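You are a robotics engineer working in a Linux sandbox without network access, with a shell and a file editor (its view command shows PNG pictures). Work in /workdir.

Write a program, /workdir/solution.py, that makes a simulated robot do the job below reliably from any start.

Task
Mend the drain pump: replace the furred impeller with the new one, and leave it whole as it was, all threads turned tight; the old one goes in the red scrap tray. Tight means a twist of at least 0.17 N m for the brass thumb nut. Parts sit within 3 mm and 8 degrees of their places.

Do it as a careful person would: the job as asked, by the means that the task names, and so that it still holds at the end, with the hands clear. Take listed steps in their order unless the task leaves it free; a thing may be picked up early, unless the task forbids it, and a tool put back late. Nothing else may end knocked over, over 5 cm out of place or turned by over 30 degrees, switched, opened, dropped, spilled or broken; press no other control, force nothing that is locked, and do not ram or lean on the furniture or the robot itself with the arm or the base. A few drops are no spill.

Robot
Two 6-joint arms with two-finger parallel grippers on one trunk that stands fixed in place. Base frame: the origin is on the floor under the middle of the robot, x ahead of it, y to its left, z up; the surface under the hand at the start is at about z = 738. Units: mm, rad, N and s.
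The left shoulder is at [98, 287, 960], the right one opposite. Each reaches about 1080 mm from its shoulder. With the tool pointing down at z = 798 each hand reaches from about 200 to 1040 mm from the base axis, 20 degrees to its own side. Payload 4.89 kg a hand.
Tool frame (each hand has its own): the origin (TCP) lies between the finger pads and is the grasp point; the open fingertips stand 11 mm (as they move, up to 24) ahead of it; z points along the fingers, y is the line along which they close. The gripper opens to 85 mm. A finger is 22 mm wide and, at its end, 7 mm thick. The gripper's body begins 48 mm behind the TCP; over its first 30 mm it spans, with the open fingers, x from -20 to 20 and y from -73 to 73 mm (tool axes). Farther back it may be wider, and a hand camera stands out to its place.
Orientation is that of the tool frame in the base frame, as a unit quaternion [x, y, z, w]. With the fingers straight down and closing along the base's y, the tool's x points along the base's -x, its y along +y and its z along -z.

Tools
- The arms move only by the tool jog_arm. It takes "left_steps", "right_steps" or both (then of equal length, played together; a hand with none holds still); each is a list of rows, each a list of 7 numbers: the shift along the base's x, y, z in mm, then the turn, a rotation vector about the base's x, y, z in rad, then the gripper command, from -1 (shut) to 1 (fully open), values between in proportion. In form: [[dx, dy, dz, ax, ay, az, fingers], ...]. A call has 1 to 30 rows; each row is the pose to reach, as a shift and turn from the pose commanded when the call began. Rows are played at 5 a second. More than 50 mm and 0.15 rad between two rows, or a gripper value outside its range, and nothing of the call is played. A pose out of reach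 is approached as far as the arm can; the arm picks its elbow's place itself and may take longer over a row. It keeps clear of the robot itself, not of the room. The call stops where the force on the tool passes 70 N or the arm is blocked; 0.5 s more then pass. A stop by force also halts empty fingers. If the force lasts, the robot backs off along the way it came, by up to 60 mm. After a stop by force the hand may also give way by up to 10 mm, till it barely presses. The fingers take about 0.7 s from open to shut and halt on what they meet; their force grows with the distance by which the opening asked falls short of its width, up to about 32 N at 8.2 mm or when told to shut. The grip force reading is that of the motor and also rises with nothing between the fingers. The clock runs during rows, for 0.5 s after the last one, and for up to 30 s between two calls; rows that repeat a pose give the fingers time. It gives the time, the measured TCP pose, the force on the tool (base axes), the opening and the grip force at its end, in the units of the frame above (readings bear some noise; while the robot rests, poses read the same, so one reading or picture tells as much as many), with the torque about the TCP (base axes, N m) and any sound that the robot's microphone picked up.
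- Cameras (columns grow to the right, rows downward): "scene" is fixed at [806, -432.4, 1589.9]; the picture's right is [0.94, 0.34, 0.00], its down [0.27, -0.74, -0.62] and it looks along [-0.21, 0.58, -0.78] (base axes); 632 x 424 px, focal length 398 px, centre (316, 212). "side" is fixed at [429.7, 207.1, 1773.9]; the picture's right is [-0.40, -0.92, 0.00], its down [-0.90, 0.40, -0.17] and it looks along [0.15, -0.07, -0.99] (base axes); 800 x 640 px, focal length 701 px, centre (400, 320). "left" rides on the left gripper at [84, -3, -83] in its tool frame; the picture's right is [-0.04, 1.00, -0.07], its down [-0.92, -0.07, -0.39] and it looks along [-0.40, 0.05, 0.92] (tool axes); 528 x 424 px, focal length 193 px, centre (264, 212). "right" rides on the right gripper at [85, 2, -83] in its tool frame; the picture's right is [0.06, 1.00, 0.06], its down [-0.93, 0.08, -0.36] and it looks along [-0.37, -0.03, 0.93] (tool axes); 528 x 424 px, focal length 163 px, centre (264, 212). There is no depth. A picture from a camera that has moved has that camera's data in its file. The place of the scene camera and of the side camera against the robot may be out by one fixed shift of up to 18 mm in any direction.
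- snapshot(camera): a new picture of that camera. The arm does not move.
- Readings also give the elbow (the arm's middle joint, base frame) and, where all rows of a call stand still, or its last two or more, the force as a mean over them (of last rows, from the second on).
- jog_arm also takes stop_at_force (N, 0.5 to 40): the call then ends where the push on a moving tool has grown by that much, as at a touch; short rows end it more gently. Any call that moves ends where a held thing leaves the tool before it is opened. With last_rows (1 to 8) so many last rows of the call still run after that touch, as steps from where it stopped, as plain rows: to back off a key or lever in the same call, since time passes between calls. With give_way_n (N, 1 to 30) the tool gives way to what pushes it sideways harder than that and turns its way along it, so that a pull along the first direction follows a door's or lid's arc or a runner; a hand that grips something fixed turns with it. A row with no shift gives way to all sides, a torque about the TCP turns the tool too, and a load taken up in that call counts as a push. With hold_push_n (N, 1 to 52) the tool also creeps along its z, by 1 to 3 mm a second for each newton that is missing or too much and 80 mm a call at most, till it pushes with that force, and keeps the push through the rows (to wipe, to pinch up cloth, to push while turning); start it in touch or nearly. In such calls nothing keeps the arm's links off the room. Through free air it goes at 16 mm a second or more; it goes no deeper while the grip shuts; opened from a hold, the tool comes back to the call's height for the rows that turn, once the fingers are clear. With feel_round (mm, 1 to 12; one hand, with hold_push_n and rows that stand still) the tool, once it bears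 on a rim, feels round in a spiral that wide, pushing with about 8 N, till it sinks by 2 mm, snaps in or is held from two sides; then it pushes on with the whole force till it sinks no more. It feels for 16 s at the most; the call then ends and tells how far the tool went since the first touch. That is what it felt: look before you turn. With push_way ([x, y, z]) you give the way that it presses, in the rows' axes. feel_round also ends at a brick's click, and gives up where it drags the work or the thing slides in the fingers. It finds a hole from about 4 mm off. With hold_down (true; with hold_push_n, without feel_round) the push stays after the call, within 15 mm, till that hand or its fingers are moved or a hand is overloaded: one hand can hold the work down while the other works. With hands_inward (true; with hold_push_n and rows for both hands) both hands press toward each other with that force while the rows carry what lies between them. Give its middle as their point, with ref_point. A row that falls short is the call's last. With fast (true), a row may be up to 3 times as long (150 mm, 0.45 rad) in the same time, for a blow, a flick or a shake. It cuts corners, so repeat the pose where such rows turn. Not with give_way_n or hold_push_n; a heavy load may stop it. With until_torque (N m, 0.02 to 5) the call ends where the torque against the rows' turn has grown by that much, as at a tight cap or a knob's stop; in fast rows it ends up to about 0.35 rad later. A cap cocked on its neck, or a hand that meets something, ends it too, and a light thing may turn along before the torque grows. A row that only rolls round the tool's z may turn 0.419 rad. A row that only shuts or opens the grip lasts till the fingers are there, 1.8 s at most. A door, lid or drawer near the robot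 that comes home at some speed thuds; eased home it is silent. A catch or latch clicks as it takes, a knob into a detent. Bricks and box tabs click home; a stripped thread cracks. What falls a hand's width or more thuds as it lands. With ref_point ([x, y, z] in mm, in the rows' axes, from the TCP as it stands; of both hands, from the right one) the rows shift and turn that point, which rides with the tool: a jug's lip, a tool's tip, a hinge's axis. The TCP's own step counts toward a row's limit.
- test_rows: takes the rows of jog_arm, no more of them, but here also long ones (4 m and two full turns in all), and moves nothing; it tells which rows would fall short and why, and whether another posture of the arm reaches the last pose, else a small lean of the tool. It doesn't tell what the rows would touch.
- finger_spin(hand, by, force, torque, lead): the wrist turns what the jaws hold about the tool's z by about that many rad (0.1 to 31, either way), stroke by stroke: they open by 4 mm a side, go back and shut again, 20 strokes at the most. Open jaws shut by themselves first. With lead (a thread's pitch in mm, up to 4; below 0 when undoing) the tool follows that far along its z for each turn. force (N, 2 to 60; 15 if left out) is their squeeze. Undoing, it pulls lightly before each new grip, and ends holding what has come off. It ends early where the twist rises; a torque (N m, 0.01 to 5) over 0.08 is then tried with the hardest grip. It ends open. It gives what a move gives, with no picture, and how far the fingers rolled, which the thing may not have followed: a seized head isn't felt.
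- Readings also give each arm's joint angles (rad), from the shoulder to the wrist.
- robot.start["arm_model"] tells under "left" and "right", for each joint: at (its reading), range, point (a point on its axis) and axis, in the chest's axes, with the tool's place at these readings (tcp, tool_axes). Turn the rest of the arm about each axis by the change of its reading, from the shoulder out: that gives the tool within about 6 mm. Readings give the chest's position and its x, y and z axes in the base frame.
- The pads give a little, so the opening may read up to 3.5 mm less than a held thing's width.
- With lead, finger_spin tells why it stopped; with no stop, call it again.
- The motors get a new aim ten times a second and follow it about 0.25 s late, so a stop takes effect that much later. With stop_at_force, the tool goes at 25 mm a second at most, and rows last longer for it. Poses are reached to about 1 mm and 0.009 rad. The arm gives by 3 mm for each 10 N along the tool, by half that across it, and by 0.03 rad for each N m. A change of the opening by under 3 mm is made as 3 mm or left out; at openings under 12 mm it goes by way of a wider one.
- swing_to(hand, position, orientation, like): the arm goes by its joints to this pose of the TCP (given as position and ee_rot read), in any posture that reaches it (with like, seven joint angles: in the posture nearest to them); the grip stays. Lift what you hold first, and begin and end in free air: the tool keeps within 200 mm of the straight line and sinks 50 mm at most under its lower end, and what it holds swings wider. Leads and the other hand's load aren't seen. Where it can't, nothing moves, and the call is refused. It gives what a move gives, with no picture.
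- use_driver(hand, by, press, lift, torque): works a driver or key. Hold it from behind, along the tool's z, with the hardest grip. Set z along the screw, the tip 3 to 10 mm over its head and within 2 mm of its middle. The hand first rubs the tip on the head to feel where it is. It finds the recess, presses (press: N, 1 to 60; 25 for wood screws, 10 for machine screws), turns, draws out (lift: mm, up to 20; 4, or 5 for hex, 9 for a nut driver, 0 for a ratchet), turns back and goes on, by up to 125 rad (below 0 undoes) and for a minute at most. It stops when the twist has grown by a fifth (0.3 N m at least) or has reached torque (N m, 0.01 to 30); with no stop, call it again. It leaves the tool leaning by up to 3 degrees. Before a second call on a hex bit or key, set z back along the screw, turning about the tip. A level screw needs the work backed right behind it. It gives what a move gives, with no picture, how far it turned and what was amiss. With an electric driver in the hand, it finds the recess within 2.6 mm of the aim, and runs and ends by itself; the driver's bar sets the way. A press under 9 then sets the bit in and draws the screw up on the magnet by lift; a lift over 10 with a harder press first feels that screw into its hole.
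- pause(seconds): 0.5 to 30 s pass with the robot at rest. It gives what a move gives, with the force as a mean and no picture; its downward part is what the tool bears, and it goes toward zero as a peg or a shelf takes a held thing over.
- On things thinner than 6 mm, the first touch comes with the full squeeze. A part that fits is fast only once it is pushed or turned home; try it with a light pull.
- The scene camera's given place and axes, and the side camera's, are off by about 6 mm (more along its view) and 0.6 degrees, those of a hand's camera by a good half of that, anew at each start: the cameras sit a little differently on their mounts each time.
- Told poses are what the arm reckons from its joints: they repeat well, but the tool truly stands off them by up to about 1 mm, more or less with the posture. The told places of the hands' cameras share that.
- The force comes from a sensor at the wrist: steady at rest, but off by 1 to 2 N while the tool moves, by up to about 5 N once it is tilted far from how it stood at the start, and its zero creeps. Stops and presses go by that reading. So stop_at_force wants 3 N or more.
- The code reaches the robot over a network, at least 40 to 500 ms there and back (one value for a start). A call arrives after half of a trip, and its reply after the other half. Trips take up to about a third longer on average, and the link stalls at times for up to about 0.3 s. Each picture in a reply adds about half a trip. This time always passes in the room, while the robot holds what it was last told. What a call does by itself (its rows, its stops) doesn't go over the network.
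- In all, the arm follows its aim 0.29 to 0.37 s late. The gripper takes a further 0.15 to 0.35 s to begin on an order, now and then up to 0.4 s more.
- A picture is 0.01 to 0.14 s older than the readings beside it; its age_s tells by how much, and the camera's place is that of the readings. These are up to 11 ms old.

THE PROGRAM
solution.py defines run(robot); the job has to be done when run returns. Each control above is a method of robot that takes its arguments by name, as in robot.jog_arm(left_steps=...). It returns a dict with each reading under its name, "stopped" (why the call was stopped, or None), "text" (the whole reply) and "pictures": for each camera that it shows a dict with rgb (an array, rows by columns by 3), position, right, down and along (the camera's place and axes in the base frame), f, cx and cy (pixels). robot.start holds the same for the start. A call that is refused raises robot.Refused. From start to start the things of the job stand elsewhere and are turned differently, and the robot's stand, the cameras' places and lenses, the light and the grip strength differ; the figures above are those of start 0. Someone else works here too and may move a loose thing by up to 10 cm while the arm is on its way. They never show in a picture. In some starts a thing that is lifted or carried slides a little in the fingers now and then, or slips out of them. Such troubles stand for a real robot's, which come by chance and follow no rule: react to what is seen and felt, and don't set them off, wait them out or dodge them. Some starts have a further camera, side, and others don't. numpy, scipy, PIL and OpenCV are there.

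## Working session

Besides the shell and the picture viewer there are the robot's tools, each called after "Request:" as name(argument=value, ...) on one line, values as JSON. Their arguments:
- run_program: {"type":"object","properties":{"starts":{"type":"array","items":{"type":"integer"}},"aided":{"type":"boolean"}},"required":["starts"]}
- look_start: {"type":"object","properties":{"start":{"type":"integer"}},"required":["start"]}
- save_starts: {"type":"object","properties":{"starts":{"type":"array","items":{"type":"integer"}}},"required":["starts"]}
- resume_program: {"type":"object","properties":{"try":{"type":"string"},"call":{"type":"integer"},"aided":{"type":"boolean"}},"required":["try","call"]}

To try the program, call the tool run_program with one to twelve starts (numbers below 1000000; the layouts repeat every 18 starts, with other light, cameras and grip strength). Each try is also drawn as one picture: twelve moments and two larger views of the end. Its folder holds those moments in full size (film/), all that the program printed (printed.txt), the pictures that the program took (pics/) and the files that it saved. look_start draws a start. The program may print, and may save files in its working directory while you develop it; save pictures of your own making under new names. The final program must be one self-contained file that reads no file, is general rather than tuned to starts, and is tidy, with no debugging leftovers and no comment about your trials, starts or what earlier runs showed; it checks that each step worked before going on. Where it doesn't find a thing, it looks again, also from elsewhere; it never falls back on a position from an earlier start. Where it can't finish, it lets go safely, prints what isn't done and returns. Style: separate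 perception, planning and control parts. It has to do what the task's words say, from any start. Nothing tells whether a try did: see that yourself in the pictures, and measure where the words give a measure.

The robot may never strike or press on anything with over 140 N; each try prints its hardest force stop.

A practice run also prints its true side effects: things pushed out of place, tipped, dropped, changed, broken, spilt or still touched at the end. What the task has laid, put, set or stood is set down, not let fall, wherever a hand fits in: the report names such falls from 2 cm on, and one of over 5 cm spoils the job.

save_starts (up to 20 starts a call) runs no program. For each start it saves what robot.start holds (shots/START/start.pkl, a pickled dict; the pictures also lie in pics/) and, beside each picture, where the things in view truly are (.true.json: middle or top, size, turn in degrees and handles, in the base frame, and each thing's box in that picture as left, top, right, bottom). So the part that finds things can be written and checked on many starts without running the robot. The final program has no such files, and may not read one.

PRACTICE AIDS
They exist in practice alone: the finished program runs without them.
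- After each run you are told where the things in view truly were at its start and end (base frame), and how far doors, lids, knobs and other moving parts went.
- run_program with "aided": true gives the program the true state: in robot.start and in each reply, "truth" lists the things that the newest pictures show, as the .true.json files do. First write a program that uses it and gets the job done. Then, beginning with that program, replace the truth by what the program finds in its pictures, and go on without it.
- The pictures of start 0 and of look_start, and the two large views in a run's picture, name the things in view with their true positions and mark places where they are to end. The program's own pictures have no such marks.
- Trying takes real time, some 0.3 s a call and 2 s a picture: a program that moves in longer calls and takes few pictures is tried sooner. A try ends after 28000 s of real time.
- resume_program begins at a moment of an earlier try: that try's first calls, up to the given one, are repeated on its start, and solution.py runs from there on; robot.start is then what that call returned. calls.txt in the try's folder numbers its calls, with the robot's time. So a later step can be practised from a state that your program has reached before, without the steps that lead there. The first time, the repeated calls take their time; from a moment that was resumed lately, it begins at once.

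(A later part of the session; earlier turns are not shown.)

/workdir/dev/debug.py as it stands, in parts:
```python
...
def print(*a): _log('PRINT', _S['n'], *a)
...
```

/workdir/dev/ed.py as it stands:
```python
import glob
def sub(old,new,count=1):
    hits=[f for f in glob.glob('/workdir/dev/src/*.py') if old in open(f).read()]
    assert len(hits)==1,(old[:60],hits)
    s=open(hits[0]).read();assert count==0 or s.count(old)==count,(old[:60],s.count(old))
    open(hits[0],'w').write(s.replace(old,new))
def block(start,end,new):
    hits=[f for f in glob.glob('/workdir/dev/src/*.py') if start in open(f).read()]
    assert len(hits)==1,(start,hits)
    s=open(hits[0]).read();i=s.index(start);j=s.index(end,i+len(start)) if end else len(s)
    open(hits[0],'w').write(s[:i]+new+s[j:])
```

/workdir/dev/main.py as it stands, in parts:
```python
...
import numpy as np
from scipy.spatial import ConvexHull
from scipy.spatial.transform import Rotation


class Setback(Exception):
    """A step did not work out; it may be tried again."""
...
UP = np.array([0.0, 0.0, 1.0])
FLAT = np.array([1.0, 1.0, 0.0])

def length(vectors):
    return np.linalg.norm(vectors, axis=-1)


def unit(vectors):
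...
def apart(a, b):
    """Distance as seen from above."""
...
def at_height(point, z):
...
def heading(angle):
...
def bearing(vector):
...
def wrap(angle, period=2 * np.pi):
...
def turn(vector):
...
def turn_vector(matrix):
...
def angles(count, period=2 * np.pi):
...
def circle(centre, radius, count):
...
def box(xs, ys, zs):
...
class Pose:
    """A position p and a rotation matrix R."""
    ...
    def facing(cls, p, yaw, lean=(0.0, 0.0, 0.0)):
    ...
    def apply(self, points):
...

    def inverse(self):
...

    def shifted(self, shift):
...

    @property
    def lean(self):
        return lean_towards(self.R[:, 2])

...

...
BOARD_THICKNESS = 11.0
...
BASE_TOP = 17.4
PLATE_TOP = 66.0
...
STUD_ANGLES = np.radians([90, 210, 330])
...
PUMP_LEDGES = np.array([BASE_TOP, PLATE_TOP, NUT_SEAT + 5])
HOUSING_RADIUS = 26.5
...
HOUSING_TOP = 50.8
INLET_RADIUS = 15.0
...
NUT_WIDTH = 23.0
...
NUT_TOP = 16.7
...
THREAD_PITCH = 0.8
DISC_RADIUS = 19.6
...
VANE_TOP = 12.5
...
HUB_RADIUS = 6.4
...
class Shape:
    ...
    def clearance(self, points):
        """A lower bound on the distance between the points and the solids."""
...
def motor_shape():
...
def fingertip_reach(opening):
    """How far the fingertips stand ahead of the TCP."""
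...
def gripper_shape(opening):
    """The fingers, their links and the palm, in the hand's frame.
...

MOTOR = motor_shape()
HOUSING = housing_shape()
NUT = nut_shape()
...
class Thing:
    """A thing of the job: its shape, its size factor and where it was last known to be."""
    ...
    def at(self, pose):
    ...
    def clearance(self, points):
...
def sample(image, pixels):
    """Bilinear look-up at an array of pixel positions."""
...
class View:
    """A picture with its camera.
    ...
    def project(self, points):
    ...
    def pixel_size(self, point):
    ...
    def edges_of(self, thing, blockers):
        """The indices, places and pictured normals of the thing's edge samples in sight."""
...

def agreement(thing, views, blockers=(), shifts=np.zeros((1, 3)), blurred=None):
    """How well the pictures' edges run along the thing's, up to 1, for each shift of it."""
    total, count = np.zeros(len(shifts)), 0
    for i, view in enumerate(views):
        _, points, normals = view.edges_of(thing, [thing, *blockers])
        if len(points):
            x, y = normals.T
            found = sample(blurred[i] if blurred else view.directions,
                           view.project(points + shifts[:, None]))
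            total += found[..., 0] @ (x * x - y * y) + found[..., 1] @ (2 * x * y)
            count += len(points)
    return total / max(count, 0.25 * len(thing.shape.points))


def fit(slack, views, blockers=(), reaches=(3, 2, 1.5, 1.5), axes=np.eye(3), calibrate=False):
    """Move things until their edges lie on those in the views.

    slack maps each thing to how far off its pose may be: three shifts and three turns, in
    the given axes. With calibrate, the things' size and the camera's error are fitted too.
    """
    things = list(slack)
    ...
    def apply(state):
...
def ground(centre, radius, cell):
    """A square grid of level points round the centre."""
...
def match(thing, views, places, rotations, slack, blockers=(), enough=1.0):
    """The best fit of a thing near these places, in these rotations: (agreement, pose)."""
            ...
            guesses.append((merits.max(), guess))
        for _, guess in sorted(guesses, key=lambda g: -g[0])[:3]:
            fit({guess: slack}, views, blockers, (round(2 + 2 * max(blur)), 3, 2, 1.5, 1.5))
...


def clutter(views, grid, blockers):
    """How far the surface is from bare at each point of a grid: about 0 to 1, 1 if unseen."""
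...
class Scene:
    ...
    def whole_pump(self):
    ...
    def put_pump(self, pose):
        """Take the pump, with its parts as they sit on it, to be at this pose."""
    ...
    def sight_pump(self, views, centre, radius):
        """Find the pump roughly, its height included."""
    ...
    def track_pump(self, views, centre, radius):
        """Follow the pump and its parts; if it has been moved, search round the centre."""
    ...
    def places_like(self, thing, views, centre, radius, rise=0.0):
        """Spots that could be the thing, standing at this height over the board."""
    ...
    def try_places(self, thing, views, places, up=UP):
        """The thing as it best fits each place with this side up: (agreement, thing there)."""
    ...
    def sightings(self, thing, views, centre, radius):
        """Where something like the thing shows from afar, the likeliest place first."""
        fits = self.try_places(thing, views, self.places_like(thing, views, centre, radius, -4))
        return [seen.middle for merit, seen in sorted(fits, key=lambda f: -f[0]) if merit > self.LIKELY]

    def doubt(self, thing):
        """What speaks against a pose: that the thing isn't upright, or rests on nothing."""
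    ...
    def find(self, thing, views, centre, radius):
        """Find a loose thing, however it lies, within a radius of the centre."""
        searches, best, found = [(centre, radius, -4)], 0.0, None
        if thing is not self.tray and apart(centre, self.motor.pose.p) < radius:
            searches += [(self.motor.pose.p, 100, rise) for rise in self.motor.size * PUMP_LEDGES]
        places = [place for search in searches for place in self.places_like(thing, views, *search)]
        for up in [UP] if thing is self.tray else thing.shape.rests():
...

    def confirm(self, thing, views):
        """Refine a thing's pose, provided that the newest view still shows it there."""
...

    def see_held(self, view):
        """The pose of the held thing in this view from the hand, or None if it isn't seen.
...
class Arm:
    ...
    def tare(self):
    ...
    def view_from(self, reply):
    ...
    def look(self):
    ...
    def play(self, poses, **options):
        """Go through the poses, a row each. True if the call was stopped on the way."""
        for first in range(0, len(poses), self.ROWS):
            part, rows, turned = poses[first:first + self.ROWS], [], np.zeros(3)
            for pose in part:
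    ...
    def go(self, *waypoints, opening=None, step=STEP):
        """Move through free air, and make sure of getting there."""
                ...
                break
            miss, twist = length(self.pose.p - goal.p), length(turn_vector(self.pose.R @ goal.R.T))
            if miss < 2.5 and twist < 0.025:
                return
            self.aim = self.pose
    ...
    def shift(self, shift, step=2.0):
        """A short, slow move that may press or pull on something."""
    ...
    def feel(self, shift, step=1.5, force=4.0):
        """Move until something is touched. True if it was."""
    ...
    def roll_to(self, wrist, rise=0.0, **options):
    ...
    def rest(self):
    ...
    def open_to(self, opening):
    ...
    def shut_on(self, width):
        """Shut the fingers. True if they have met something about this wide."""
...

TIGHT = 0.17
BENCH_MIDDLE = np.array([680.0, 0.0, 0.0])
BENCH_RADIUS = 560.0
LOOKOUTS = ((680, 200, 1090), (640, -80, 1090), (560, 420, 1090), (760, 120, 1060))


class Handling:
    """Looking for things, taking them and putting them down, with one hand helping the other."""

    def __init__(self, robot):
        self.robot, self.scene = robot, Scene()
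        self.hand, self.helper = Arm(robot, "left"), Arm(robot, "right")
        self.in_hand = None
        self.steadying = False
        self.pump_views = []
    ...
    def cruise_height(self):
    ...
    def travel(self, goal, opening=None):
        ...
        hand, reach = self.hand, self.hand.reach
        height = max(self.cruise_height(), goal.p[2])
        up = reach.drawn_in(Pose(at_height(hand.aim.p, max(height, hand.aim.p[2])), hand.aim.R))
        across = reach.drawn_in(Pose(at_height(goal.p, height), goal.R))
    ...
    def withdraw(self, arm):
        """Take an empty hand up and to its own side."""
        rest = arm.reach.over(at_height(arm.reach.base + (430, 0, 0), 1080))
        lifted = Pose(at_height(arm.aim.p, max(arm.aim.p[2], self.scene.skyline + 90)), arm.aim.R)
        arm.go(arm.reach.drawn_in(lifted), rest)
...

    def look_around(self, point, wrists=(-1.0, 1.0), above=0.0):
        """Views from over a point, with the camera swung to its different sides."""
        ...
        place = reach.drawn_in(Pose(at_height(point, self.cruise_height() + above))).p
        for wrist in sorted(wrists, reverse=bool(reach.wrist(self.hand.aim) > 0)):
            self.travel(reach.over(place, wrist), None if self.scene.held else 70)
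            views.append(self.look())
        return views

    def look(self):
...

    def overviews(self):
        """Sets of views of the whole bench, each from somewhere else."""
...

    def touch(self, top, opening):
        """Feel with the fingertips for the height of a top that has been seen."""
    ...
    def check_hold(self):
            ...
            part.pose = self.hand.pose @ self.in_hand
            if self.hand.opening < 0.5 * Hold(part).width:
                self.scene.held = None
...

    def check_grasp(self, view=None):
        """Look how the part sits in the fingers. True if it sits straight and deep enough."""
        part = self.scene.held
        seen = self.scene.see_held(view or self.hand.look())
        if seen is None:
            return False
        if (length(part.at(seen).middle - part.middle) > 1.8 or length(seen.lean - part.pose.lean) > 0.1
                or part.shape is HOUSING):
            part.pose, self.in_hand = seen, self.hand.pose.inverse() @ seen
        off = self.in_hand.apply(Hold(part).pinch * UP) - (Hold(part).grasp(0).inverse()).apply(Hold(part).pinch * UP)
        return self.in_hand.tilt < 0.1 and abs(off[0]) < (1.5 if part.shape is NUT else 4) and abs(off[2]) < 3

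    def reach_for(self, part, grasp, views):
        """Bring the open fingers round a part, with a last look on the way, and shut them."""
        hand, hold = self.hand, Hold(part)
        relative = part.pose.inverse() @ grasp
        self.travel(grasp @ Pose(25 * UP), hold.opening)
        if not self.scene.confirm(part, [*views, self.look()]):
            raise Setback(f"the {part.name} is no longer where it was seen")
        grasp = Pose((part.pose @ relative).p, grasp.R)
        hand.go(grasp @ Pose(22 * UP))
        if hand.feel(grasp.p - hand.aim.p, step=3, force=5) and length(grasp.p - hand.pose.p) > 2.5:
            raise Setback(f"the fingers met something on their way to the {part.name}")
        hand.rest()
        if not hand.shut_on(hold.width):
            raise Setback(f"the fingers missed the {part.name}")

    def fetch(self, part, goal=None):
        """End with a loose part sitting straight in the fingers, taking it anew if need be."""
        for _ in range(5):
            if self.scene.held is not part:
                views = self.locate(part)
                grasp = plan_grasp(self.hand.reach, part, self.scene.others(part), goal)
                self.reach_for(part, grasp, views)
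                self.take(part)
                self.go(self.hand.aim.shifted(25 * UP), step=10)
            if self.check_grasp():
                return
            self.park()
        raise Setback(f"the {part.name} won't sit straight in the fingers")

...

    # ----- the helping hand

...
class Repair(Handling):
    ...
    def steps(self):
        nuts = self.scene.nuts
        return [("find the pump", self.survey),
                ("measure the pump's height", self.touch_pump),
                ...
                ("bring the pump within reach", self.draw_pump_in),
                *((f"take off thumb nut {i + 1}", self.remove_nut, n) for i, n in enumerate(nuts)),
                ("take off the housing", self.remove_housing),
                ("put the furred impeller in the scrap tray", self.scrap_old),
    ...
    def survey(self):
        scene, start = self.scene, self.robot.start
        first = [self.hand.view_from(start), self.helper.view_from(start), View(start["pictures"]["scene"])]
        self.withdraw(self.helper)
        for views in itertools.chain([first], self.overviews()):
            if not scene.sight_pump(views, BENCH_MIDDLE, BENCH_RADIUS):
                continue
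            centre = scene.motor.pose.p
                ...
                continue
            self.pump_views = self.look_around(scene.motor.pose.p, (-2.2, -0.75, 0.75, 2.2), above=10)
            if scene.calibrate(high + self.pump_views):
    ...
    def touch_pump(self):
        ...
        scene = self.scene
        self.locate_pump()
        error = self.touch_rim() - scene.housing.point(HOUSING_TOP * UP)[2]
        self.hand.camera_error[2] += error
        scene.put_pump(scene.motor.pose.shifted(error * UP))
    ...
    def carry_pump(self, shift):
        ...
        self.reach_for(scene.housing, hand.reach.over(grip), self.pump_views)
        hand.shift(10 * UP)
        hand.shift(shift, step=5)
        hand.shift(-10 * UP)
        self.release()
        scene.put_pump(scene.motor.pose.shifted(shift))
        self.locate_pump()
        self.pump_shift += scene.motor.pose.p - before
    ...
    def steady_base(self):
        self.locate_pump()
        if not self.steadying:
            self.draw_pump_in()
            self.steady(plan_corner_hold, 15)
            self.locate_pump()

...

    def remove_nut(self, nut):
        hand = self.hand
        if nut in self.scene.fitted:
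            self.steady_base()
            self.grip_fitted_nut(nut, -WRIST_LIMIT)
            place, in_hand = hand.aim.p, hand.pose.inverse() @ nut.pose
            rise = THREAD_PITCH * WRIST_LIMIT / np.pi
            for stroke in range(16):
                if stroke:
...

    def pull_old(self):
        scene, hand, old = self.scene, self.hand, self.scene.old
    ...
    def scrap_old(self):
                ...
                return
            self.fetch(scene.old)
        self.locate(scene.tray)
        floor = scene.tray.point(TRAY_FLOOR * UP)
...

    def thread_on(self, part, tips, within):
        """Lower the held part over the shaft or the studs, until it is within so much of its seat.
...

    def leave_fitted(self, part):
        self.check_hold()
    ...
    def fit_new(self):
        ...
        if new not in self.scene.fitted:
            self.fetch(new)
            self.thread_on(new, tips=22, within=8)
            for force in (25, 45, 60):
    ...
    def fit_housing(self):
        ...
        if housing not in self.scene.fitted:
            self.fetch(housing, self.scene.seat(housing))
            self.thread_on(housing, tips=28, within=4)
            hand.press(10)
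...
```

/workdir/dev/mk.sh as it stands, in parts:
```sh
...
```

View /workdir/dev/a.png

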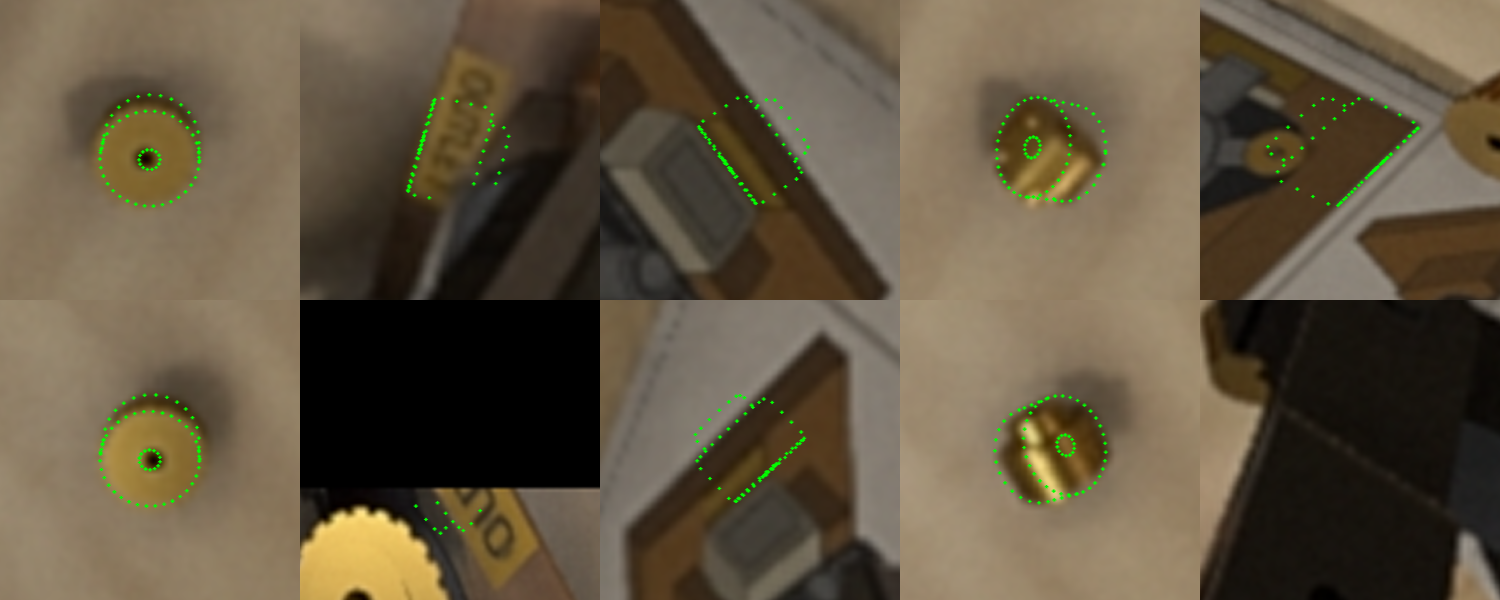

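```bash
cd /workdir/dev; cat > e.py <<'E'
from ed import *
block("def agreement(thing","def fit(slack",'''def agreement(thing, views, blockers=(), shifts=np.zeros((1, 3)), blurred=None):
    """How well the pictures' edges run along the thing's, up to 1, for each shift of it.

    Samples that crowd together in a picture share their weight.
    """
    total, count = np.zeros(len(shifts)), 0
    for i, view in enumerate(views):
        _, points, normals = view.edges_of(thing, [thing, *blockers])
        if len(points):
            pictured = view.project(points) * view.pixel_size(thing.middle)
            weights = 1 / np.exp(-cdist(pictured, pictured, "sqeuclidean") / 2).sum(axis=1)
            x, y = normals.T
            found = sample(blurred[i] if blurred else view.directions,
                           view.project(points + shifts[:, None]))
            total += found[..., 0] @ (weights * (x * x - y * y)) + found[..., 1] @ (weights * 2 * x * y)
            count += weights.sum()
    return total / max(count, 0.2 * len(thing.shape.points) * np.sqrt(len(views)))


''')
sub("from scipy.spatial import ConvexHull\n","from scipy.spatial import ConvexHull\nfrom scipy.spatial.distance import cdist\n")
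E
python3 e.py; cat > t.py <<'E'
from tf import *
ims=[]
for n,ok,sc,t,vs in finds('019_start5'):
    if n not in (682,): continue
    vs=vs+[shot('019_start5',k) for k in (684,686)]
    res=[]
    for yaw in M.angles(36):
        R=M.turn(yaw*M.UP)@M.turn((0,np.pi/2,0))
        m,p=M.match(t,vs,[np.array([690,275,757.5])],[R],(4,4,3,.15,.15,.15));res.append((m,yaw,p))
    print([round(r[0],2) for r in res])
    m,yaw,p=max(res,key=lambda r:r[0]);t.pose=p;print(m,err(t,vs[0]),[M.agreement(t,[v]) for v in vs])
    ims=[overlay(v,[t],t.middle,25,300) for v in vs]+[overlay(v,[],t.middle,25,300) for v in vs]
sheet(ims,4,'a.png')
E
python3 t.py
```

```text
[np.float64(0.35), np.float64(0.44), np.float64(0.42), np.float64(0.41), np.float64(0.44), np.float64(0.33), np.float64(0.27), np.float64(0.35), np.float64(0.49), np.float64(0.49), np.float64(0.49), np.float64(0.26), np.float64(0.31), np.float64(0.31), np.float64(0.29), np.float64(0.29), np.float64(0.38), np.float64(0.39), np.float64(0.39), np.float64(0.4), np.float64(0.48), np.float64(0.45), np.float64(0.48), np.float64(0.35), np.float64(0.34), np.float64(0.35), np.float64(0.38), np.float64(0.37), np.float64(0.35), np.float64(0.31), np.float64(0.32), np.float64(0.31), np.float64(0.27), np.float64(0.28), np.float64(0.32), np.float64(0.36)]
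0.4915005316522619 [ 1.  -0.6  3.5] 90/90 [array([0.5]), array([0.3]), array([0.6]), array([0.5])]
```

View /workdir/dev/a.png

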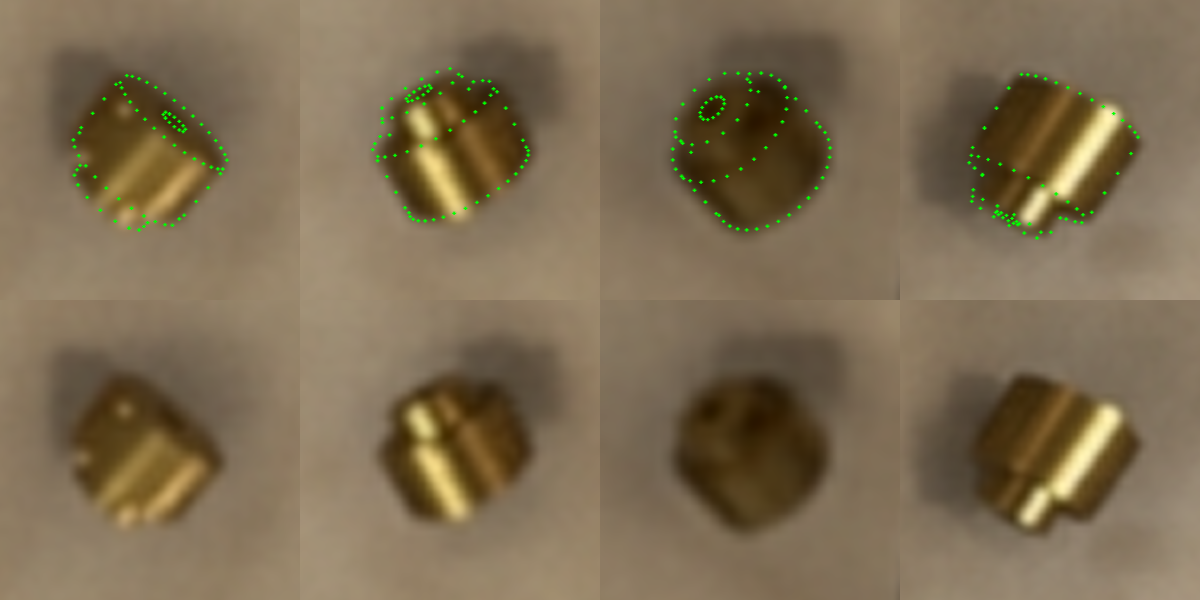

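```bash
cd /workdir/dev; cat > src/d_planning.py <<'E'

# ======================================================================================
# Planning: what an arm can reach, how to take a thing, where to put it, where to hold.
# ======================================================================================

WRIST_LIMIT = 2.8
TILT_LIMIT = 1.05


class Reach:
    """An arm's geometry: its upright first axis, with the tool set off to one side."""

    TOOL, SET_OFF, WRIST_LINK, STRETCH, JOINT_RADIUS = 242.0, 133.0, 100.0, 803.0, 62.0

    def __init__(self, base):
        self.base = np.asarray(base, float)
        self.side = np.sign(self.base[1])

    def neutral_yaw(self, point):
        """The hand's yaw over this point with the wrist in the middle of its range."""
        skew = np.arcsin(min(1.0, self.SET_OFF / apart(point, self.base)))
        return bearing(point - self.base) + self.side * skew

    def wrist(self, pose):
        return wrap(pose.yaw - self.neutral_yaw(pose.apply(self.TOOL * UP)))

    def over(self, point, wrist=0.0):
        """The upright hand at this point, with this wrist angle."""
        return Pose.facing(point, self.neutral_yaw(point) + wrist)

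    def joints(self, pose):
        """Where the three wrist joints are, from the forearm out."""
        last = pose.apply(self.TOOL * UP)
        across = heading(self.neutral_yaw(last) + np.pi / 2)
        middle = last + self.WRIST_LINK * unit(np.cross(pose.R @ UP, across))
        return np.array([middle + self.side * self.SET_OFF * across, middle, last])

    def excess(self, pose):
        """How far a pose of the hand lies beyond reach; negative if it is within it."""
        return length(self.joints(pose)[0] - self.base) - self.STRETCH

    def inward(self, point):
        return unit((self.base - point) * FLAT)

    def drawn_in(self, pose):
        """The pose, moved towards the arm as far as needed to reach it."""
        while self.excess(pose) > 0:
            pose = pose.shifted(3 * self.inward(pose.p))
        return pose

    def leant(self, pose, pivot, lift):
        """The pose, leant about a pivot as far as needed to reach it from lift above."""
        R = turn(0.02 * np.cross(UP, self.inward(pivot)))
        while self.excess(pose.shifted(lift * UP)) > 0 and pose.tilt <= TILT_LIMIT:
            pose = Pose(pivot + R @ (pose.p - pivot), R @ pose.R)
        return pose

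    def allows(self, pose):
        """True if the hand can come down to this pose, with the wrist high and on the near side."""
        return (pose.tilt <= TILT_LIMIT and pose.R[0, 2] < 0.35
                and abs(self.wrist(pose)) <= WRIST_LIMIT - 0.3 * pose.tilt
                and self.excess(pose.shifted(40 * UP)) <= 0
                and self.joints(pose)[:, 2].min() > pose.p[2] + self.JOINT_RADIUS)


class Hold:
    """How a part is pinched: its width there, and the height of the fingertips on it.

    A rough hold takes it round its widest part, which will do to stand it up.
    """

    def __init__(self, part, rough=False):
        k, self.rough = part.size, rough
        if part.shape is NUT:
            width, self.tips, spare = NUT_WIDTH, NUT_TOP * k - 8.5, 8.5
        elif part.shape is HOUSING and rough:
            width, self.tips, spare = 2 * HOUSING_RADIUS, 10.0, 14.0
        elif part.shape is HOUSING:
            width, self.tips, spare = 2 * INLET_RADIUS, HOUSING_TOP * k - 16.0, 17.0
        elif rough:
            width, self.tips, spare = 2 * DISC_RADIUS, -2.0, 13.0
        else:
            width, self.tips, spare = 2 * HUB_RADIUS, VANE_TOP * k + 1.8, 13.0
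        self.width, self.opening = width * k, width * k + spare
        self.pinch = (self.tips + 5.0) * UP

    def grasp(self, twist=0.0, pitch=0.0):
        """The hand's pose in the part's frame; a pitch tips it about the line of the pinch."""
        R = turn(twist * UP) @ turn((0, pitch, 0))
        return Pose(self.pinch + R @ UP * (fingertip_reach(0) - 5.0), R)

    def is_true(self, in_hand):
        """True if a part at this pose in the hand's frame sits straight and as deep as meant."""
        off = in_hand.apply(self.pinch) - self.grasp().inverse().apply(self.pinch)
        return not self.rough and in_hand.tilt < 0.12 and length(off) < 3


def room_for(reach, hand, points, obstacles):
    """The least distance from the obstacles to these points of the hand, or to the wrist."""
    points, joints = hand.apply(points), reach.joints(hand)
    return min(min(thing.clearance(points), thing.clearance(joints) - reach.JOINT_RADIUS)
               for thing in obstacles)


def plan_grasp(reach, part, obstacles, failed, goal=None):
    """A hold on a part and the hand's pose for it, as nearly along the part's axis as can be.

    Poses like those that have failed are passed over. goal is where the part is to go.
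    """
    holds = [(hold, hand_points(hold.opening)) for hold in (Hold(part), Hold(part, rough=True))]
    twists, floor = bearing(UP @ part.pose.R) + angles(24), part.lowest + 1.5
    for (hold, points), pitch in itertools.product(holds, np.arange(0, 2.7, 0.1)):
        options, shut = [], hand_points(hold.width)
        for twist, way in itertools.product(twists, (1, -1) if pitch else (1,)):
            grasp = hold.grasp(twist, way * pitch)
            hand = part.pose @ grasp
            lift = max(0.0, floor - hand.apply(shut)[:, 2].min())
            hand, slope = hand.shifted(lift * UP), abs(hand.R[2, 1])
            if lift > 12 or slope > (0.15 if lift else 0.5) or not reach.allows(hand):
                continue
            wrist = max(abs(reach.wrist(pose @ grasp)) for pose in (part.pose, goal or part.pose))
            room = room_for(reach, hand, points, obstacles)
            if (room > 2 and part.clearance(hand.apply(points)) > 1
                    and not any(hand.is_near(other, 15, 0.5) for other in failed)):
                options.append((wrist + 4 * slope - 2 * hand.R[2, 0] - min(room, 30) / 10, hand))
        if options:
            return hold, min(options, key=first)[1]
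    raise Setback(f"the hand can't get at the {part.name}")


def plan_set_down(reach, hand, part, hold, point, obstacles):
    """The pose of the hand that has its part on a point, as nearly upright as can be."""
    in_hand, points = hand.inverse() @ part.pose, hand_points(hold.width)
    for tilt in np.linspace(TILT_LIMIT - 0.01, 0, 6):
        options = []
        for yaw in angles(24):
            upright = Pose.facing(point, yaw) @ in_hand.inverse()
            goal = Pose.facing(point, upright.yaw, unit(upright.lean) * min(upright.tilt, tilt))
            goal = reach.leant(goal.shifted(point - part.at(goal @ in_hand).middle), point, 80)
            lowest = min(part.at(goal @ in_hand).lowest, goal.apply(points)[:, 2].min())
            goal = goal.shifted((point[2] - lowest) * UP)
            room = room_for(reach, goal.shifted(5 * UP), points, obstacles)
            if reach.allows(goal) and room > 2:
                roll = abs(reach.wrist(goal) - np.clip(reach.wrist(hand), -1.6, 1.6))
                options.append((roll - min(room, 40) / 10 - reach.side * goal.R[1, 2], goal))
        if options:
            return min(options, key=first)[1]
    raise Setback(f"the hand has no room to set the {part.name} down")


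def plan_parking(reach, scene, part, wish, views):
    """A bare spot for a part near the wished place, out of the other hand's way."""
    cell, radius = 3.0, part.size * apart(part.shape.corners, 0).max()
    grid, others = ground(wish, 240, cell), scene.others(part)
    across = 2 * round((radius + 22) / cell) + 1
    patch = cv2.getStructuringElement(cv2.MORPH_ELLIPSE, (across, across))
    cost = 5 * np.maximum(cv2.dilate(clutter(views, grid, others), patch), 0.2)
    cost += apart(grid, wish) / 120 + 2 * ((grid[..., 1] - scene.motor.pose.p[1]) * reach.side < 0)
    cost += np.maximum(apart(grid, reach.base) - reach.STRETCH, 0) / 20
    for thing in others:
        room = apart(grid, thing.pose.p) - apart(thing.corners, thing.pose.p).max() - radius
        cost += np.maximum(30 - room, 0) / 5
    return grid[np.unravel_index(cost.argmin(), cost.shape)]


def slanted(point, way, slant, twist):
    """A pose at a point, whose wrist leans over towards a bearing."""
    return Pose.facing(point, way + twist, slant * heading(way + np.pi / 2))


def plan_corner_hold(reach, motor):
    """Shut fingertips on a corner of the base, which keep the pump from turning.

    Gives (pose, opening).
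    """
    corners = motor.point(box((-65, 65), (-48, 48), (BASE_TOP,)))
    point = min(corners, key=lambda corner: apart(corner, reach.base))
    outward = bearing(point - motor.pose.p)
    way = outward + np.clip(wrap(bearing(reach.inward(point)) - outward), -0.7, 0.7)
    pose = slanted(point, way, 0.87, reach.side * np.pi / 2)
    return pose @ Pose((0, 7 * np.sign(pose.R[2, 1]), fingertip_reach(0))), 0.0


def plan_straddle(reach, motor):
    """Fingertips on the plate at both sides of the impeller, which keep the pump from lifting.

    They come in from over a stud, as there is no room between two. Gives (pose, opening).
    """
    easy = bearing(reach.inward(motor.pose.p)) - 0.45 * reach.side
    off = wrap(motor.pose.yaw + STUD_ANGLES[0] - easy, 2 * np.pi / len(STUD_ANGLES))
    way = easy + off - np.clip(off, -0.15, 0.15)
    opening = 2 * DISC_RADIUS * motor.size + 11
    pose = slanted(motor.point(PLATE_TOP * UP) + 14 * heading(way), way, 1.0, np.pi)
    return pose @ Pose((11, 0, fingertip_reach(opening))), opening

E
cat > e.py <<'E'
from ed import *
sub('''def length(vectors):''','''def first(pair):
    return pair[0]


def length(vectors):''')
sub('''    @property
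    def lean(self):''','''    def is_near(self, other, distance, angle):
        return length(self.p - other.p) < distance and length(turn_vector(self.R @ other.R.T)) < angle

    @property
    def lean(self):''')
sub('''            miss, twist = length(self.pose.p - goal.p), length(turn_vector(self.pose.R @ goal.R.T))
            if miss < 2.5 and twist < 0.025:
''','''            if self.pose.is_near(goal, 2.5, 0.025):
''')
sub('''        for first in range(0, len(poses), self.ROWS):
            part, rows, turned = poses[first:first + self.ROWS], [], np.zeros(3)''','''        for begin in range(0, len(poses), self.ROWS):
            part, rows, turned = poses[begin:begin + self.ROWS], [], np.zeros(3)''')
sub('''MOTOR = motor_shape()''','''def hand_points(opening):
    """Points that stake out the hand with its camera and wrist, in the hand's frame."""
    gap, tip = opening / 2, -fingertip_reach(opening)
    pads = box(np.linspace(-11.5, 11.5, 5), (-gap - 8, -gap, gap, gap + 8), tip + np.arange(0, 41, 5))
    return np.vstack([gripper_shape(opening).corners, pads, box((-102, -60), (-18, 18), (76, 125)),
                      box((35, 54), (-15, 15), (92, 126)), circle(130 * UP, 40, 8)])


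MOTOR = motor_shape()''')
sub("sorted(guesses, key=lambda g: -g[0])[:3]","sorted(guesses, key=first)[-3:]")
sub("sorted(fits, key=lambda f: -f[0])","sorted(fits, key=first)[::-1]")

block("TIGHT = 0.17","class Handling",'''TIGHT = 0.17
BENCH_MIDDLE = np.array([680.0, 0.0, 0.0])
BENCH_RADIUS = 560.0
LOOKOUTS = np.array([(680, -60, 0), (680, 220, 0), (560, 480, 0), (460, 120, 0)], float)
HIGH_UP = 140.0
BOTH_SIDES = (-1.0, 1.0)
ALL_ROUND = (-2.2, -0.75, 0.75, 2.2)


''')
sub('''        self.in_hand = None
''','''        self.hold = self.in_hand = None
        self.failed_grasps = []
''')
sub('''        height = max(self.cruise_height(), goal.p[2])
''','''        height = max(self.cruise_height() + 30 * max(hand.aim.tilt, goal.tilt), goal.p[2])
''')
sub('''        rest = arm.reach.over(at_height(arm.reach.base + (430, 0, 0), 1080))
''','''        rest = arm.reach.over(at_height(arm.reach.base + (360, 130 * arm.reach.side, 0), 1090))
''')
sub("wrists=(-1.0, 1.0), above=0.0","wrists=BOTH_SIDES, above=0.0")
block("    def overviews(self):","    def touch(self, top, opening):",'''    def overviews(self, near):
        """Views from high over the bench, place after place, beginning near a point."""
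        for place in sorted(LOOKOUTS * (1, self.hand.reach.side, 1), key=lambda p: apart(p, near)):
            yield place, self.look_around(place, above=HIGH_UP)

    def likely_places(self, thing):
        """Where to look for a thing, and how far round.

        That is where it last was, then wherever something is like it, then on the pump.
        """
        scene = self.scene
        if thing.pose is not None:
            yield thing.pose.p, 160
        self.stop_steadying()
        for lookout, views in self.overviews(BENCH_MIDDLE if thing.pose is None else thing.pose.p):
            for place in scene.sightings(thing, views, lookout, 330):
                if apart(place, self.helper.pose.p) > 200:
                    yield place, 50
        yield scene.motor.pose.p, 130

    def look_closely(self, thing):
        """Views of a thing from all round, and from low down if it lies clear of the pump."""
        scene = self.scene
        clear = thing is not scene.tray and apart(thing.middle, scene.motor.pose.p) > 140
        above = thing.corners[:, 2].max() + 10 - scene.skyline if clear else 0.0
        return self.look_around(thing.middle, ALL_ROUND, max(above, -65.0))

    def locate(self, thing):
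        """Find a loose thing and measure it from right above. Gives the views."""
        scene = self.scene
        for place, radius in self.likely_places(thing):
            views = self.look_around(place)
            if not scene.find(thing, views, place, radius):
                continue
            if apart(thing.pose.p, place) < 40 and scene.plainly_stands(thing, views):
                return views
            self.stop_steadying()
            views = self.look_closely(thing)
            if scene.find(thing, views, thing.middle, 30):
                return views
        raise Setback(f"the {thing.name} can't be found")

    def locate_pump(self):
        motor, above = self.scene.motor, 0.0
        for _ in range(4):
            place = motor.pose.p
            self.pump_views = self.look_around(place, above=above)
            found = self.scene.track_pump(self.pump_views, place, 160 + above)
            if found and not above and apart(motor.pose.p, place) < 40:
                return
            above = 0.0 if found else HIGH_UP
        raise Setback("the pump can't be found")

''')
sub('''        for wrist in sorted(wrists, reverse=bool(reach.wrist(self.hand.aim) > 0)):
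            self.travel(reach.over(place, wrist), None if self.scene.held else 70)
''','''        for wrist in sorted(wrists, reverse=bool(reach.wrist(self.hand.aim) > 0)):
            move = self.go if views else self.travel
            move(reach.over(place, wrist), opening=None if self.scene.held else 70)
''')
sub("if self.hand.opening < 0.5 * Hold(part).width:","if self.hand.opening < 0.3 * self.hold.width:")
block("    def check_grasp(self, view=None):","    # ----- the helping hand",'''    def check_grasp(self, view=None):
        """Look how the part sits in the fingers. True if it sits straight and deep enough."""
        seen = self.scene.see_held(view or self.hand.look())
        if seen is None:
            return False
        self.scene.held.pose, self.in_hand = seen, self.hand.pose.inverse() @ seen
        return self.hold.is_true(self.in_hand)

    def reach_for(self, part, grasp, views, hold=None):
        """Bring the open fingers round a part, with a last look on the way, and shut them."""
        hand, self.hold = self.hand, hold or Hold(part)
        offset = grasp.p - part.middle
        self.travel(grasp @ Pose(25 * UP), self.hold.opening)
        if not self.scene.confirm(part, [*views, self.look()]):
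            raise Setback(f"the {part.name} is no longer where it was seen")
        grasp = Pose(part.middle + offset, grasp.R)
        hand.go(grasp @ Pose(22 * UP))
        if hand.feel(grasp.p - hand.aim.p, step=3, force=5) and length(grasp.p - hand.pose.p) > 2.5:
            raise Setback(f"the fingers met something on their way to the {part.name}")
        hand.rest()
        if not hand.shut_on(self.hold.width):
            raise Setback(f"the fingers missed the {part.name}")

    def pick_up(self, part, views, goal=None):
        if apart(part.middle, self.helper.pose.p) < 180:
            self.stop_steadying()
        hold, grasp = plan_grasp(self.hand.reach, part, self.scene.others(part), self.failed_grasps, goal)
        self.failed_grasps.append(grasp)
        self.reach_for(part, grasp, views, hold)
        self.failed_grasps.clear()
        self.take(part)
        self.go(self.hand.aim.shifted(25 * UP), step=10)

    def fetch(self, part, goal=None):
        """End with a loose part sitting straight in the fingers, taking it anew if need be."""
        for _ in range(6):
            if self.scene.held is not part:
                self.pick_up(part, self.locate(part), goal)
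            if self.check_grasp():
                return
            self.park()
        raise Setback(f"the {part.name} won't sit straight in the fingers")

    def put_aside(self, part):
        """End with a loose part standing upright on the bench, clear of the pump."""
        for _ in range(6):
            if self.scene.held is not part:
                views = self.locate(part)
                if part.pose.tilt < 0.15 and apart(part.middle, self.scene.motor.pose.p) > 130:
                    return
                self.pick_up(part, views)
            self.park()
        raise Setback(f"the {part.name} won't stand on the bench")

    def release(self):
        """Open the fingers a little and draw them off the part."""
        self.scene.held = None
        self.hand.open_to(max(self.hold.opening if self.hold else 0, self.hand.opening + 8))
        self.hand.go(self.hand.aim @ Pose(25 * UP), step=10)

    def lower(self, depth, step=1.5):
        """Lower the held part by so much, or until it touches. True on a touch."""
        touched = self.hand.feel(-depth * UP, step)
        self.check_hold()
        return touched

    def set_down(self, point):
        part, hand = self.scene.held, self.hand
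        goal = plan_set_down(hand.reach, hand.pose, part, self.hold, point, self.scene.others(part))
        self.travel(goal.shifted(45 * UP))
        if self.lower(33, step=5):
            raise Setback(f"something lies where the {part.name} was to go")
        if not self.lower(20 + BOARD_THICKNESS):
            raise Setback(f"there is nothing under the {part.name} to set it on")
        self.release()

    def bare_spot(self, part):
        scene, reach = self.scene, self.hand.reach
        wish = scene.motor.pose.p + (-30, 190 * reach.side, 0)
        return plan_parking(reach, scene, part, wish, self.look_around(wish))

    def park(self):
        self.set_down(self.bare_spot(self.scene.held))

''')
sub('''        first = [self.hand.view_from(start), self.helper.view_from(start), View(start["pictures"]["scene"])]
        self.withdraw(self.helper)
        for views in itertools.chain([first], self.overviews()):
            if not scene.sight_pump(views, BENCH_MIDDLE, BENCH_RADIUS):
''','''        given = [self.hand.view_from(start), self.helper.view_from(start),
                 View(start["pictures"]["scene"])]
        self.withdraw(self.helper)
        for place, views in itertools.chain([(BENCH_MIDDLE, given)], self.overviews(BENCH_MIDDLE)):
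            if not scene.sight_pump(views, place, BENCH_RADIUS):
''')
sub("scene.motor.pose.p, (-2.2, -0.75, 0.75, 2.2), above=10","scene.motor.pose.p, ALL_ROUND, above=10")
sub('''        hand.shift(10 * UP)
        hand.shift(shift, step=5)
        hand.shift(-10 * UP)
        self.release()
        scene.put_pump(scene.motor.pose.shifted(shift))
''','''        if not (hand.shift(10 * UP) or hand.shift(shift, step=5)):
            hand.shift(-10 * UP)
        self.release()
        scene.put_pump(scene.motor.pose.shifted((hand.pose.p - grip) * FLAT))
''')
sub(".grasp(0)",".grasp()",0)
block("    def remove_nut(self, nut):","    def pull_old(self):",'''    def unscrew(self, nut):
        hand, rise = self.hand, THREAD_PITCH * WRIST_LIMIT / np.pi
        self.steady_base()
        self.grip_fitted_nut(nut, -WRIST_LIMIT)
        place, in_hand = hand.aim.p, hand.pose.inverse() @ nut.pose
        for stroke in range(16):
            if stroke:
                self.regrip(nut, -WRIST_LIMIT, place + min(stroke * rise, 6) * UP)
            hand.roll_to(WRIST_LIMIT, rise)
            if not self.is_fast() and not self.is_fast():
                nut.pose = hand.pose @ in_hand
                self.take(nut)
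                return self.go(hand.aim.shifted(12 * UP), step=4)
        raise Setback("the thumb nut does not come off")

    def lift_housing(self, housing):
        hand = self.hand
        self.locate_pump()
        self.reach_for(housing, hand.reach.over(housing.pose.p + Hold(housing).grasp().p),
                       self.pump_views)
        self.take(housing)
        hand.shift(8 * UP)
        if hand.push < -6:
            hand.shift(-8 * UP)
            self.leave_fitted(housing)
            raise Setback("the housing does not lift off")
        self.go(hand.aim.shifted(25 * UP), step=4)

    def take_off(self, part, undo):
        """Undo a part from the pump and stand it on the bench."""
        if part in self.scene.fitted:
            spot = self.bare_spot(part)
            undo(part)
            self.set_down(spot)
        self.put_aside(part)

''')
sub('''self.remove_nut, n) for i, n in enumerate(nuts)),
                ("take off the housing", self.remove_housing),''','''self.take_off, n, self.unscrew) for i, n in nuts),
                ("take off the housing", self.take_off, self.scene.housing, self.lift_housing),''')
sub("        nuts = self.scene.nuts\n","        nuts = list(enumerate(self.scene.nuts, 1))\n")
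sub("{i + 1}","{i}",0)
sub("for i, n in enumerate(nuts))","for i, n in nuts)",0)
sub('''            self.fetch(scene.old)
''','''            self.pick_up(scene.old, self.locate(scene.old))
''')
block("    def thread_on(self, part, tips, within):","    def leave_fitted(self, part):",'''    def over_seat(self, part, height):
        """The hand's pose that has its part so high above its seat."""
        seat, reach = self.scene.seat(part).shifted(height * UP), self.hand.reach
        if part.shape is NUT:
            R = reach.over(seat.p, WRIST_LIMIT).R
            return Pose(seat.p - R @ self.in_hand.p, R)
        easy = reach.neutral_yaw(seat.p) + self.in_hand.yaw
        yaw = easy + wrap(seat.yaw - easy, part.shape.period)
        return Pose.facing(seat.p, yaw) @ self.in_hand.inverse()

    def thread_on(self, part, tips, within):
        """Lower the held part over the shaft or the studs, to within so much of its seat.

        tips is how far above its seat it first meets them. If it does not slide on, places
        close by are tried.
        """
        scene, hand = self.scene, self.hand
        above = self.over_seat(part, 0)
        self.travel(Pose(at_height(above.p, self.cruise_height()), above.R))
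        view = hand.look()
        if not self.check_grasp(view):
            raise Setback(f"the {part.name} has slid in the fingers")
        if not scene.pump_in_place(view):
            self.locate_pump()
        self.travel(self.over_seat(part, tips + 10))
        for aside in (0 * UP, *circle(0 * UP, 0.9, 6), *circle(0 * UP, 1.8, 9)):
            self.go(self.over_seat(part, tips + 3).shifted(aside), step=4)
            hand.tare()
            for _ in range(2):
                self.lower(scene.gap(part) + 4, step=1.2)
                if scene.gap(part) <= within:
                    return
        self.go(hand.aim.shifted(20 * UP), step=4)
        self.park()
        raise Setback(f"the {part.name} does not go on")

''')
sub('''            self.fetch(new)
''','''            self.locate_pump()
            self.fetch(new)
''')
sub('''            self.fetch(housing, self.scene.seat(housing))
''','''            self.locate_pump()
            self.fetch(housing, self.scene.seat(housing))
''')
sub('''        if not self.steadying:
            self.steady_base()
        self.fetch(nut)
''','''        self.steady_base()
        self.fetch(nut)
        if not self.steadying:
            self.steady_base()
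''')
sub('''        for _ in range(5):
            try:''','''        for _ in range(8):
            try:''')
sub('''    def confirm(self, thing, views):''','''    def plainly_stands(self, thing, views):
        return self.doubt(thing) < 0.05 and agreement(thing, views, self.others(thing))[0] > self.SHARP

    def pump_in_place(self, view):
        """True if this view shows the pump where it is taken to be."""
        blockers = self.others(self.motor, *self.fitted)
        nudges = ground(0 * UP, 3, 0.75).reshape(-1, 3)
        merits = agreement(self.whole_pump(), [view], blockers, nudges)
        return merits.max() > self.SURE and length(nudges[merits.argmax()]) < 1.2

    def confirm(self, thing, views):''')
sub('''        if thing is not self.tray and apart(centre, self.motor.pose.p) < radius:
            searches += [(self.motor.pose.p, 100, rise) for rise in self.motor.size * PUMP_LEDGES]
''','''        if thing is not self.tray and apart(centre, self.motor.pose.p) < radius + 100:
            area = (centre, radius) if radius < 100 else (self.motor.pose.p, 100)
            searches += [(*area, rise) for rise in self.motor.size * PUMP_LEDGES]
''')
E
python3 e.py; ./mk.sh; cat > t.py <<'E'
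from tf import *
import itertools
# clutter round true and false spots
def ring(vs,place,t,blockers):
    g=M.ground(M.at_height(place,sc.floor),t.shape.radius+50,3.);c=M.clutter(vs,g,blockers);d=M.apart(g,place)
    m=(d>t.shape.radius*1.4+10)&(c<1)
    return np.percentile(c[m],[25,50]) if m.any() else None
np.set_printoptions(precision=2)
for run in ['019_start5','019_start7','019_start3','019_start11','019_start16','019_start8','019_start9']:
    ns=shots(run);vs=[shot(run,k) for k in ns[:2]];v=shot(run,ns[9]);sc=scene_of(v)
    for x in vs: x.error=v.error
    for t in (sc.new,sc.tray,sc.nuts[0]):
        if t is sc.nuts[0]: t=M.Thing('thumb nut',M.NUT,None,t.size)
        T=[np.array(x['centre']) for w in vs for x in w.p['truth'] if x['name']==NM.get(t.name,t.name)]
        fits=sc.try_places(t,vs,sc.places_like(t,vs,sc.motor.pose.p,450,-4))
        print(run[-2:],t.name[-4:],*[('*' if T and M.apart(T[0],s.middle)<25 else '')+'%.2f%s'%(m,ring(vs,s.middle,t,sc.others(t))) for m,s in fits])
E
python3 t.py
```

```text
1889 main.py
t5 ller *0.72[0.13 0.18] 0.18[0.22 0.43] 0.30[0.27 0.46] 0.23[0.18 0.35]
t5 tray *0.90[0.05 0.1 ] 0.38[0.13 0.31] 0.51[0.14 0.27] 0.15[0.05 0.09]
t5  nut 0.33[0.03 0.21] 0.26[0.15 0.33] 0.17[0.28 0.41] 0.35[0.11 0.15]
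t7 ller *0.69[0.06 0.11] 0.23[0.31 0.49] 0.24[0.26 0.45] 0.26[0.36 0.54]
t7 tray 0.89[0.03 0.08] 0.36[0.24 0.42] 0.13[0.05 0.09] 0.30[0.1  0.28]
t7  nut 0.52[0.01 0.11] 0.23[0.36 0.52] 0.32[0.37 0.52] 0.21[0.21 0.44]
t3 ller *0.54[0.07 0.14] 0.29[0.15 0.36] 0.18[0.2 0.4] 0.14[0.21 0.37]
t3 tray *0.87[0.07 0.16] 0.19[0.13 0.22] 0.19[0.06 0.12] 0.36[0.12 0.23]
t3  nut 0.29[0.17 0.31] 0.37[0.1  0.29] 0.42[0.01 0.12] 0.19[0.1  0.29]
11 ller 0.26[0.18 0.35] 0.19[0.25 0.43] *0.68[0.05 0.11] 0.26[0.26 0.48]
11 tray *0.89[0.04 0.08] 0.39[0.2  0.39] 0.58[0.3  0.48] 0.20[0.08 0.14]
11  nut 0.31[0.19 0.36] 0.41[0.09 0.26] 0.44[0.09 0.25] 0.41[0.06 0.09]
16 ller *0.72[0.04 0.09] 0.22[0.18 0.43] 0.29[0.4  0.56] 0.19[0.11 0.25]
16 tray *0.93[0.03 0.07] 0.15[0.06 0.12] 0.47[0.01 0.23] 0.36[0.06 0.24]
16  nut 0.47[0.01 0.16] 0.38[0.09 0.28] 0.29[0.03 0.18] 0.19[0.14 0.32]
t8 ller *0.53[0.04 0.08] 0.13[0.31 0.42] 0.27[0.24 0.39] 0.20[0.29 0.44]
t8 tray *0.89[0.04 0.08] 0.39[0.22 0.37] 0.13[0.05 0.07] 0.34[0.13 0.24]
t8  nut 0.17[0.25 0.38] 0.17[0.09 0.15] 0.16[0.21 0.32] 0.18[0.03 0.2 ]
t9 ller *0.50[0.05 0.12] 0.24[0.35 0.55] 0.18[0.12 0.35] 0.26[0.23 0.42]
t9 tray *0.90[0.08 0.13] 0.37[0.11 0.35] 0.42[0.08 0.22] 0.27[0.23 0.4 ]
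t9  nut 0.35[0.06 0.27] 0.39[0.03 0.2 ] 0.14[0.26 0.44] 0.19[0.25 0.42]
```

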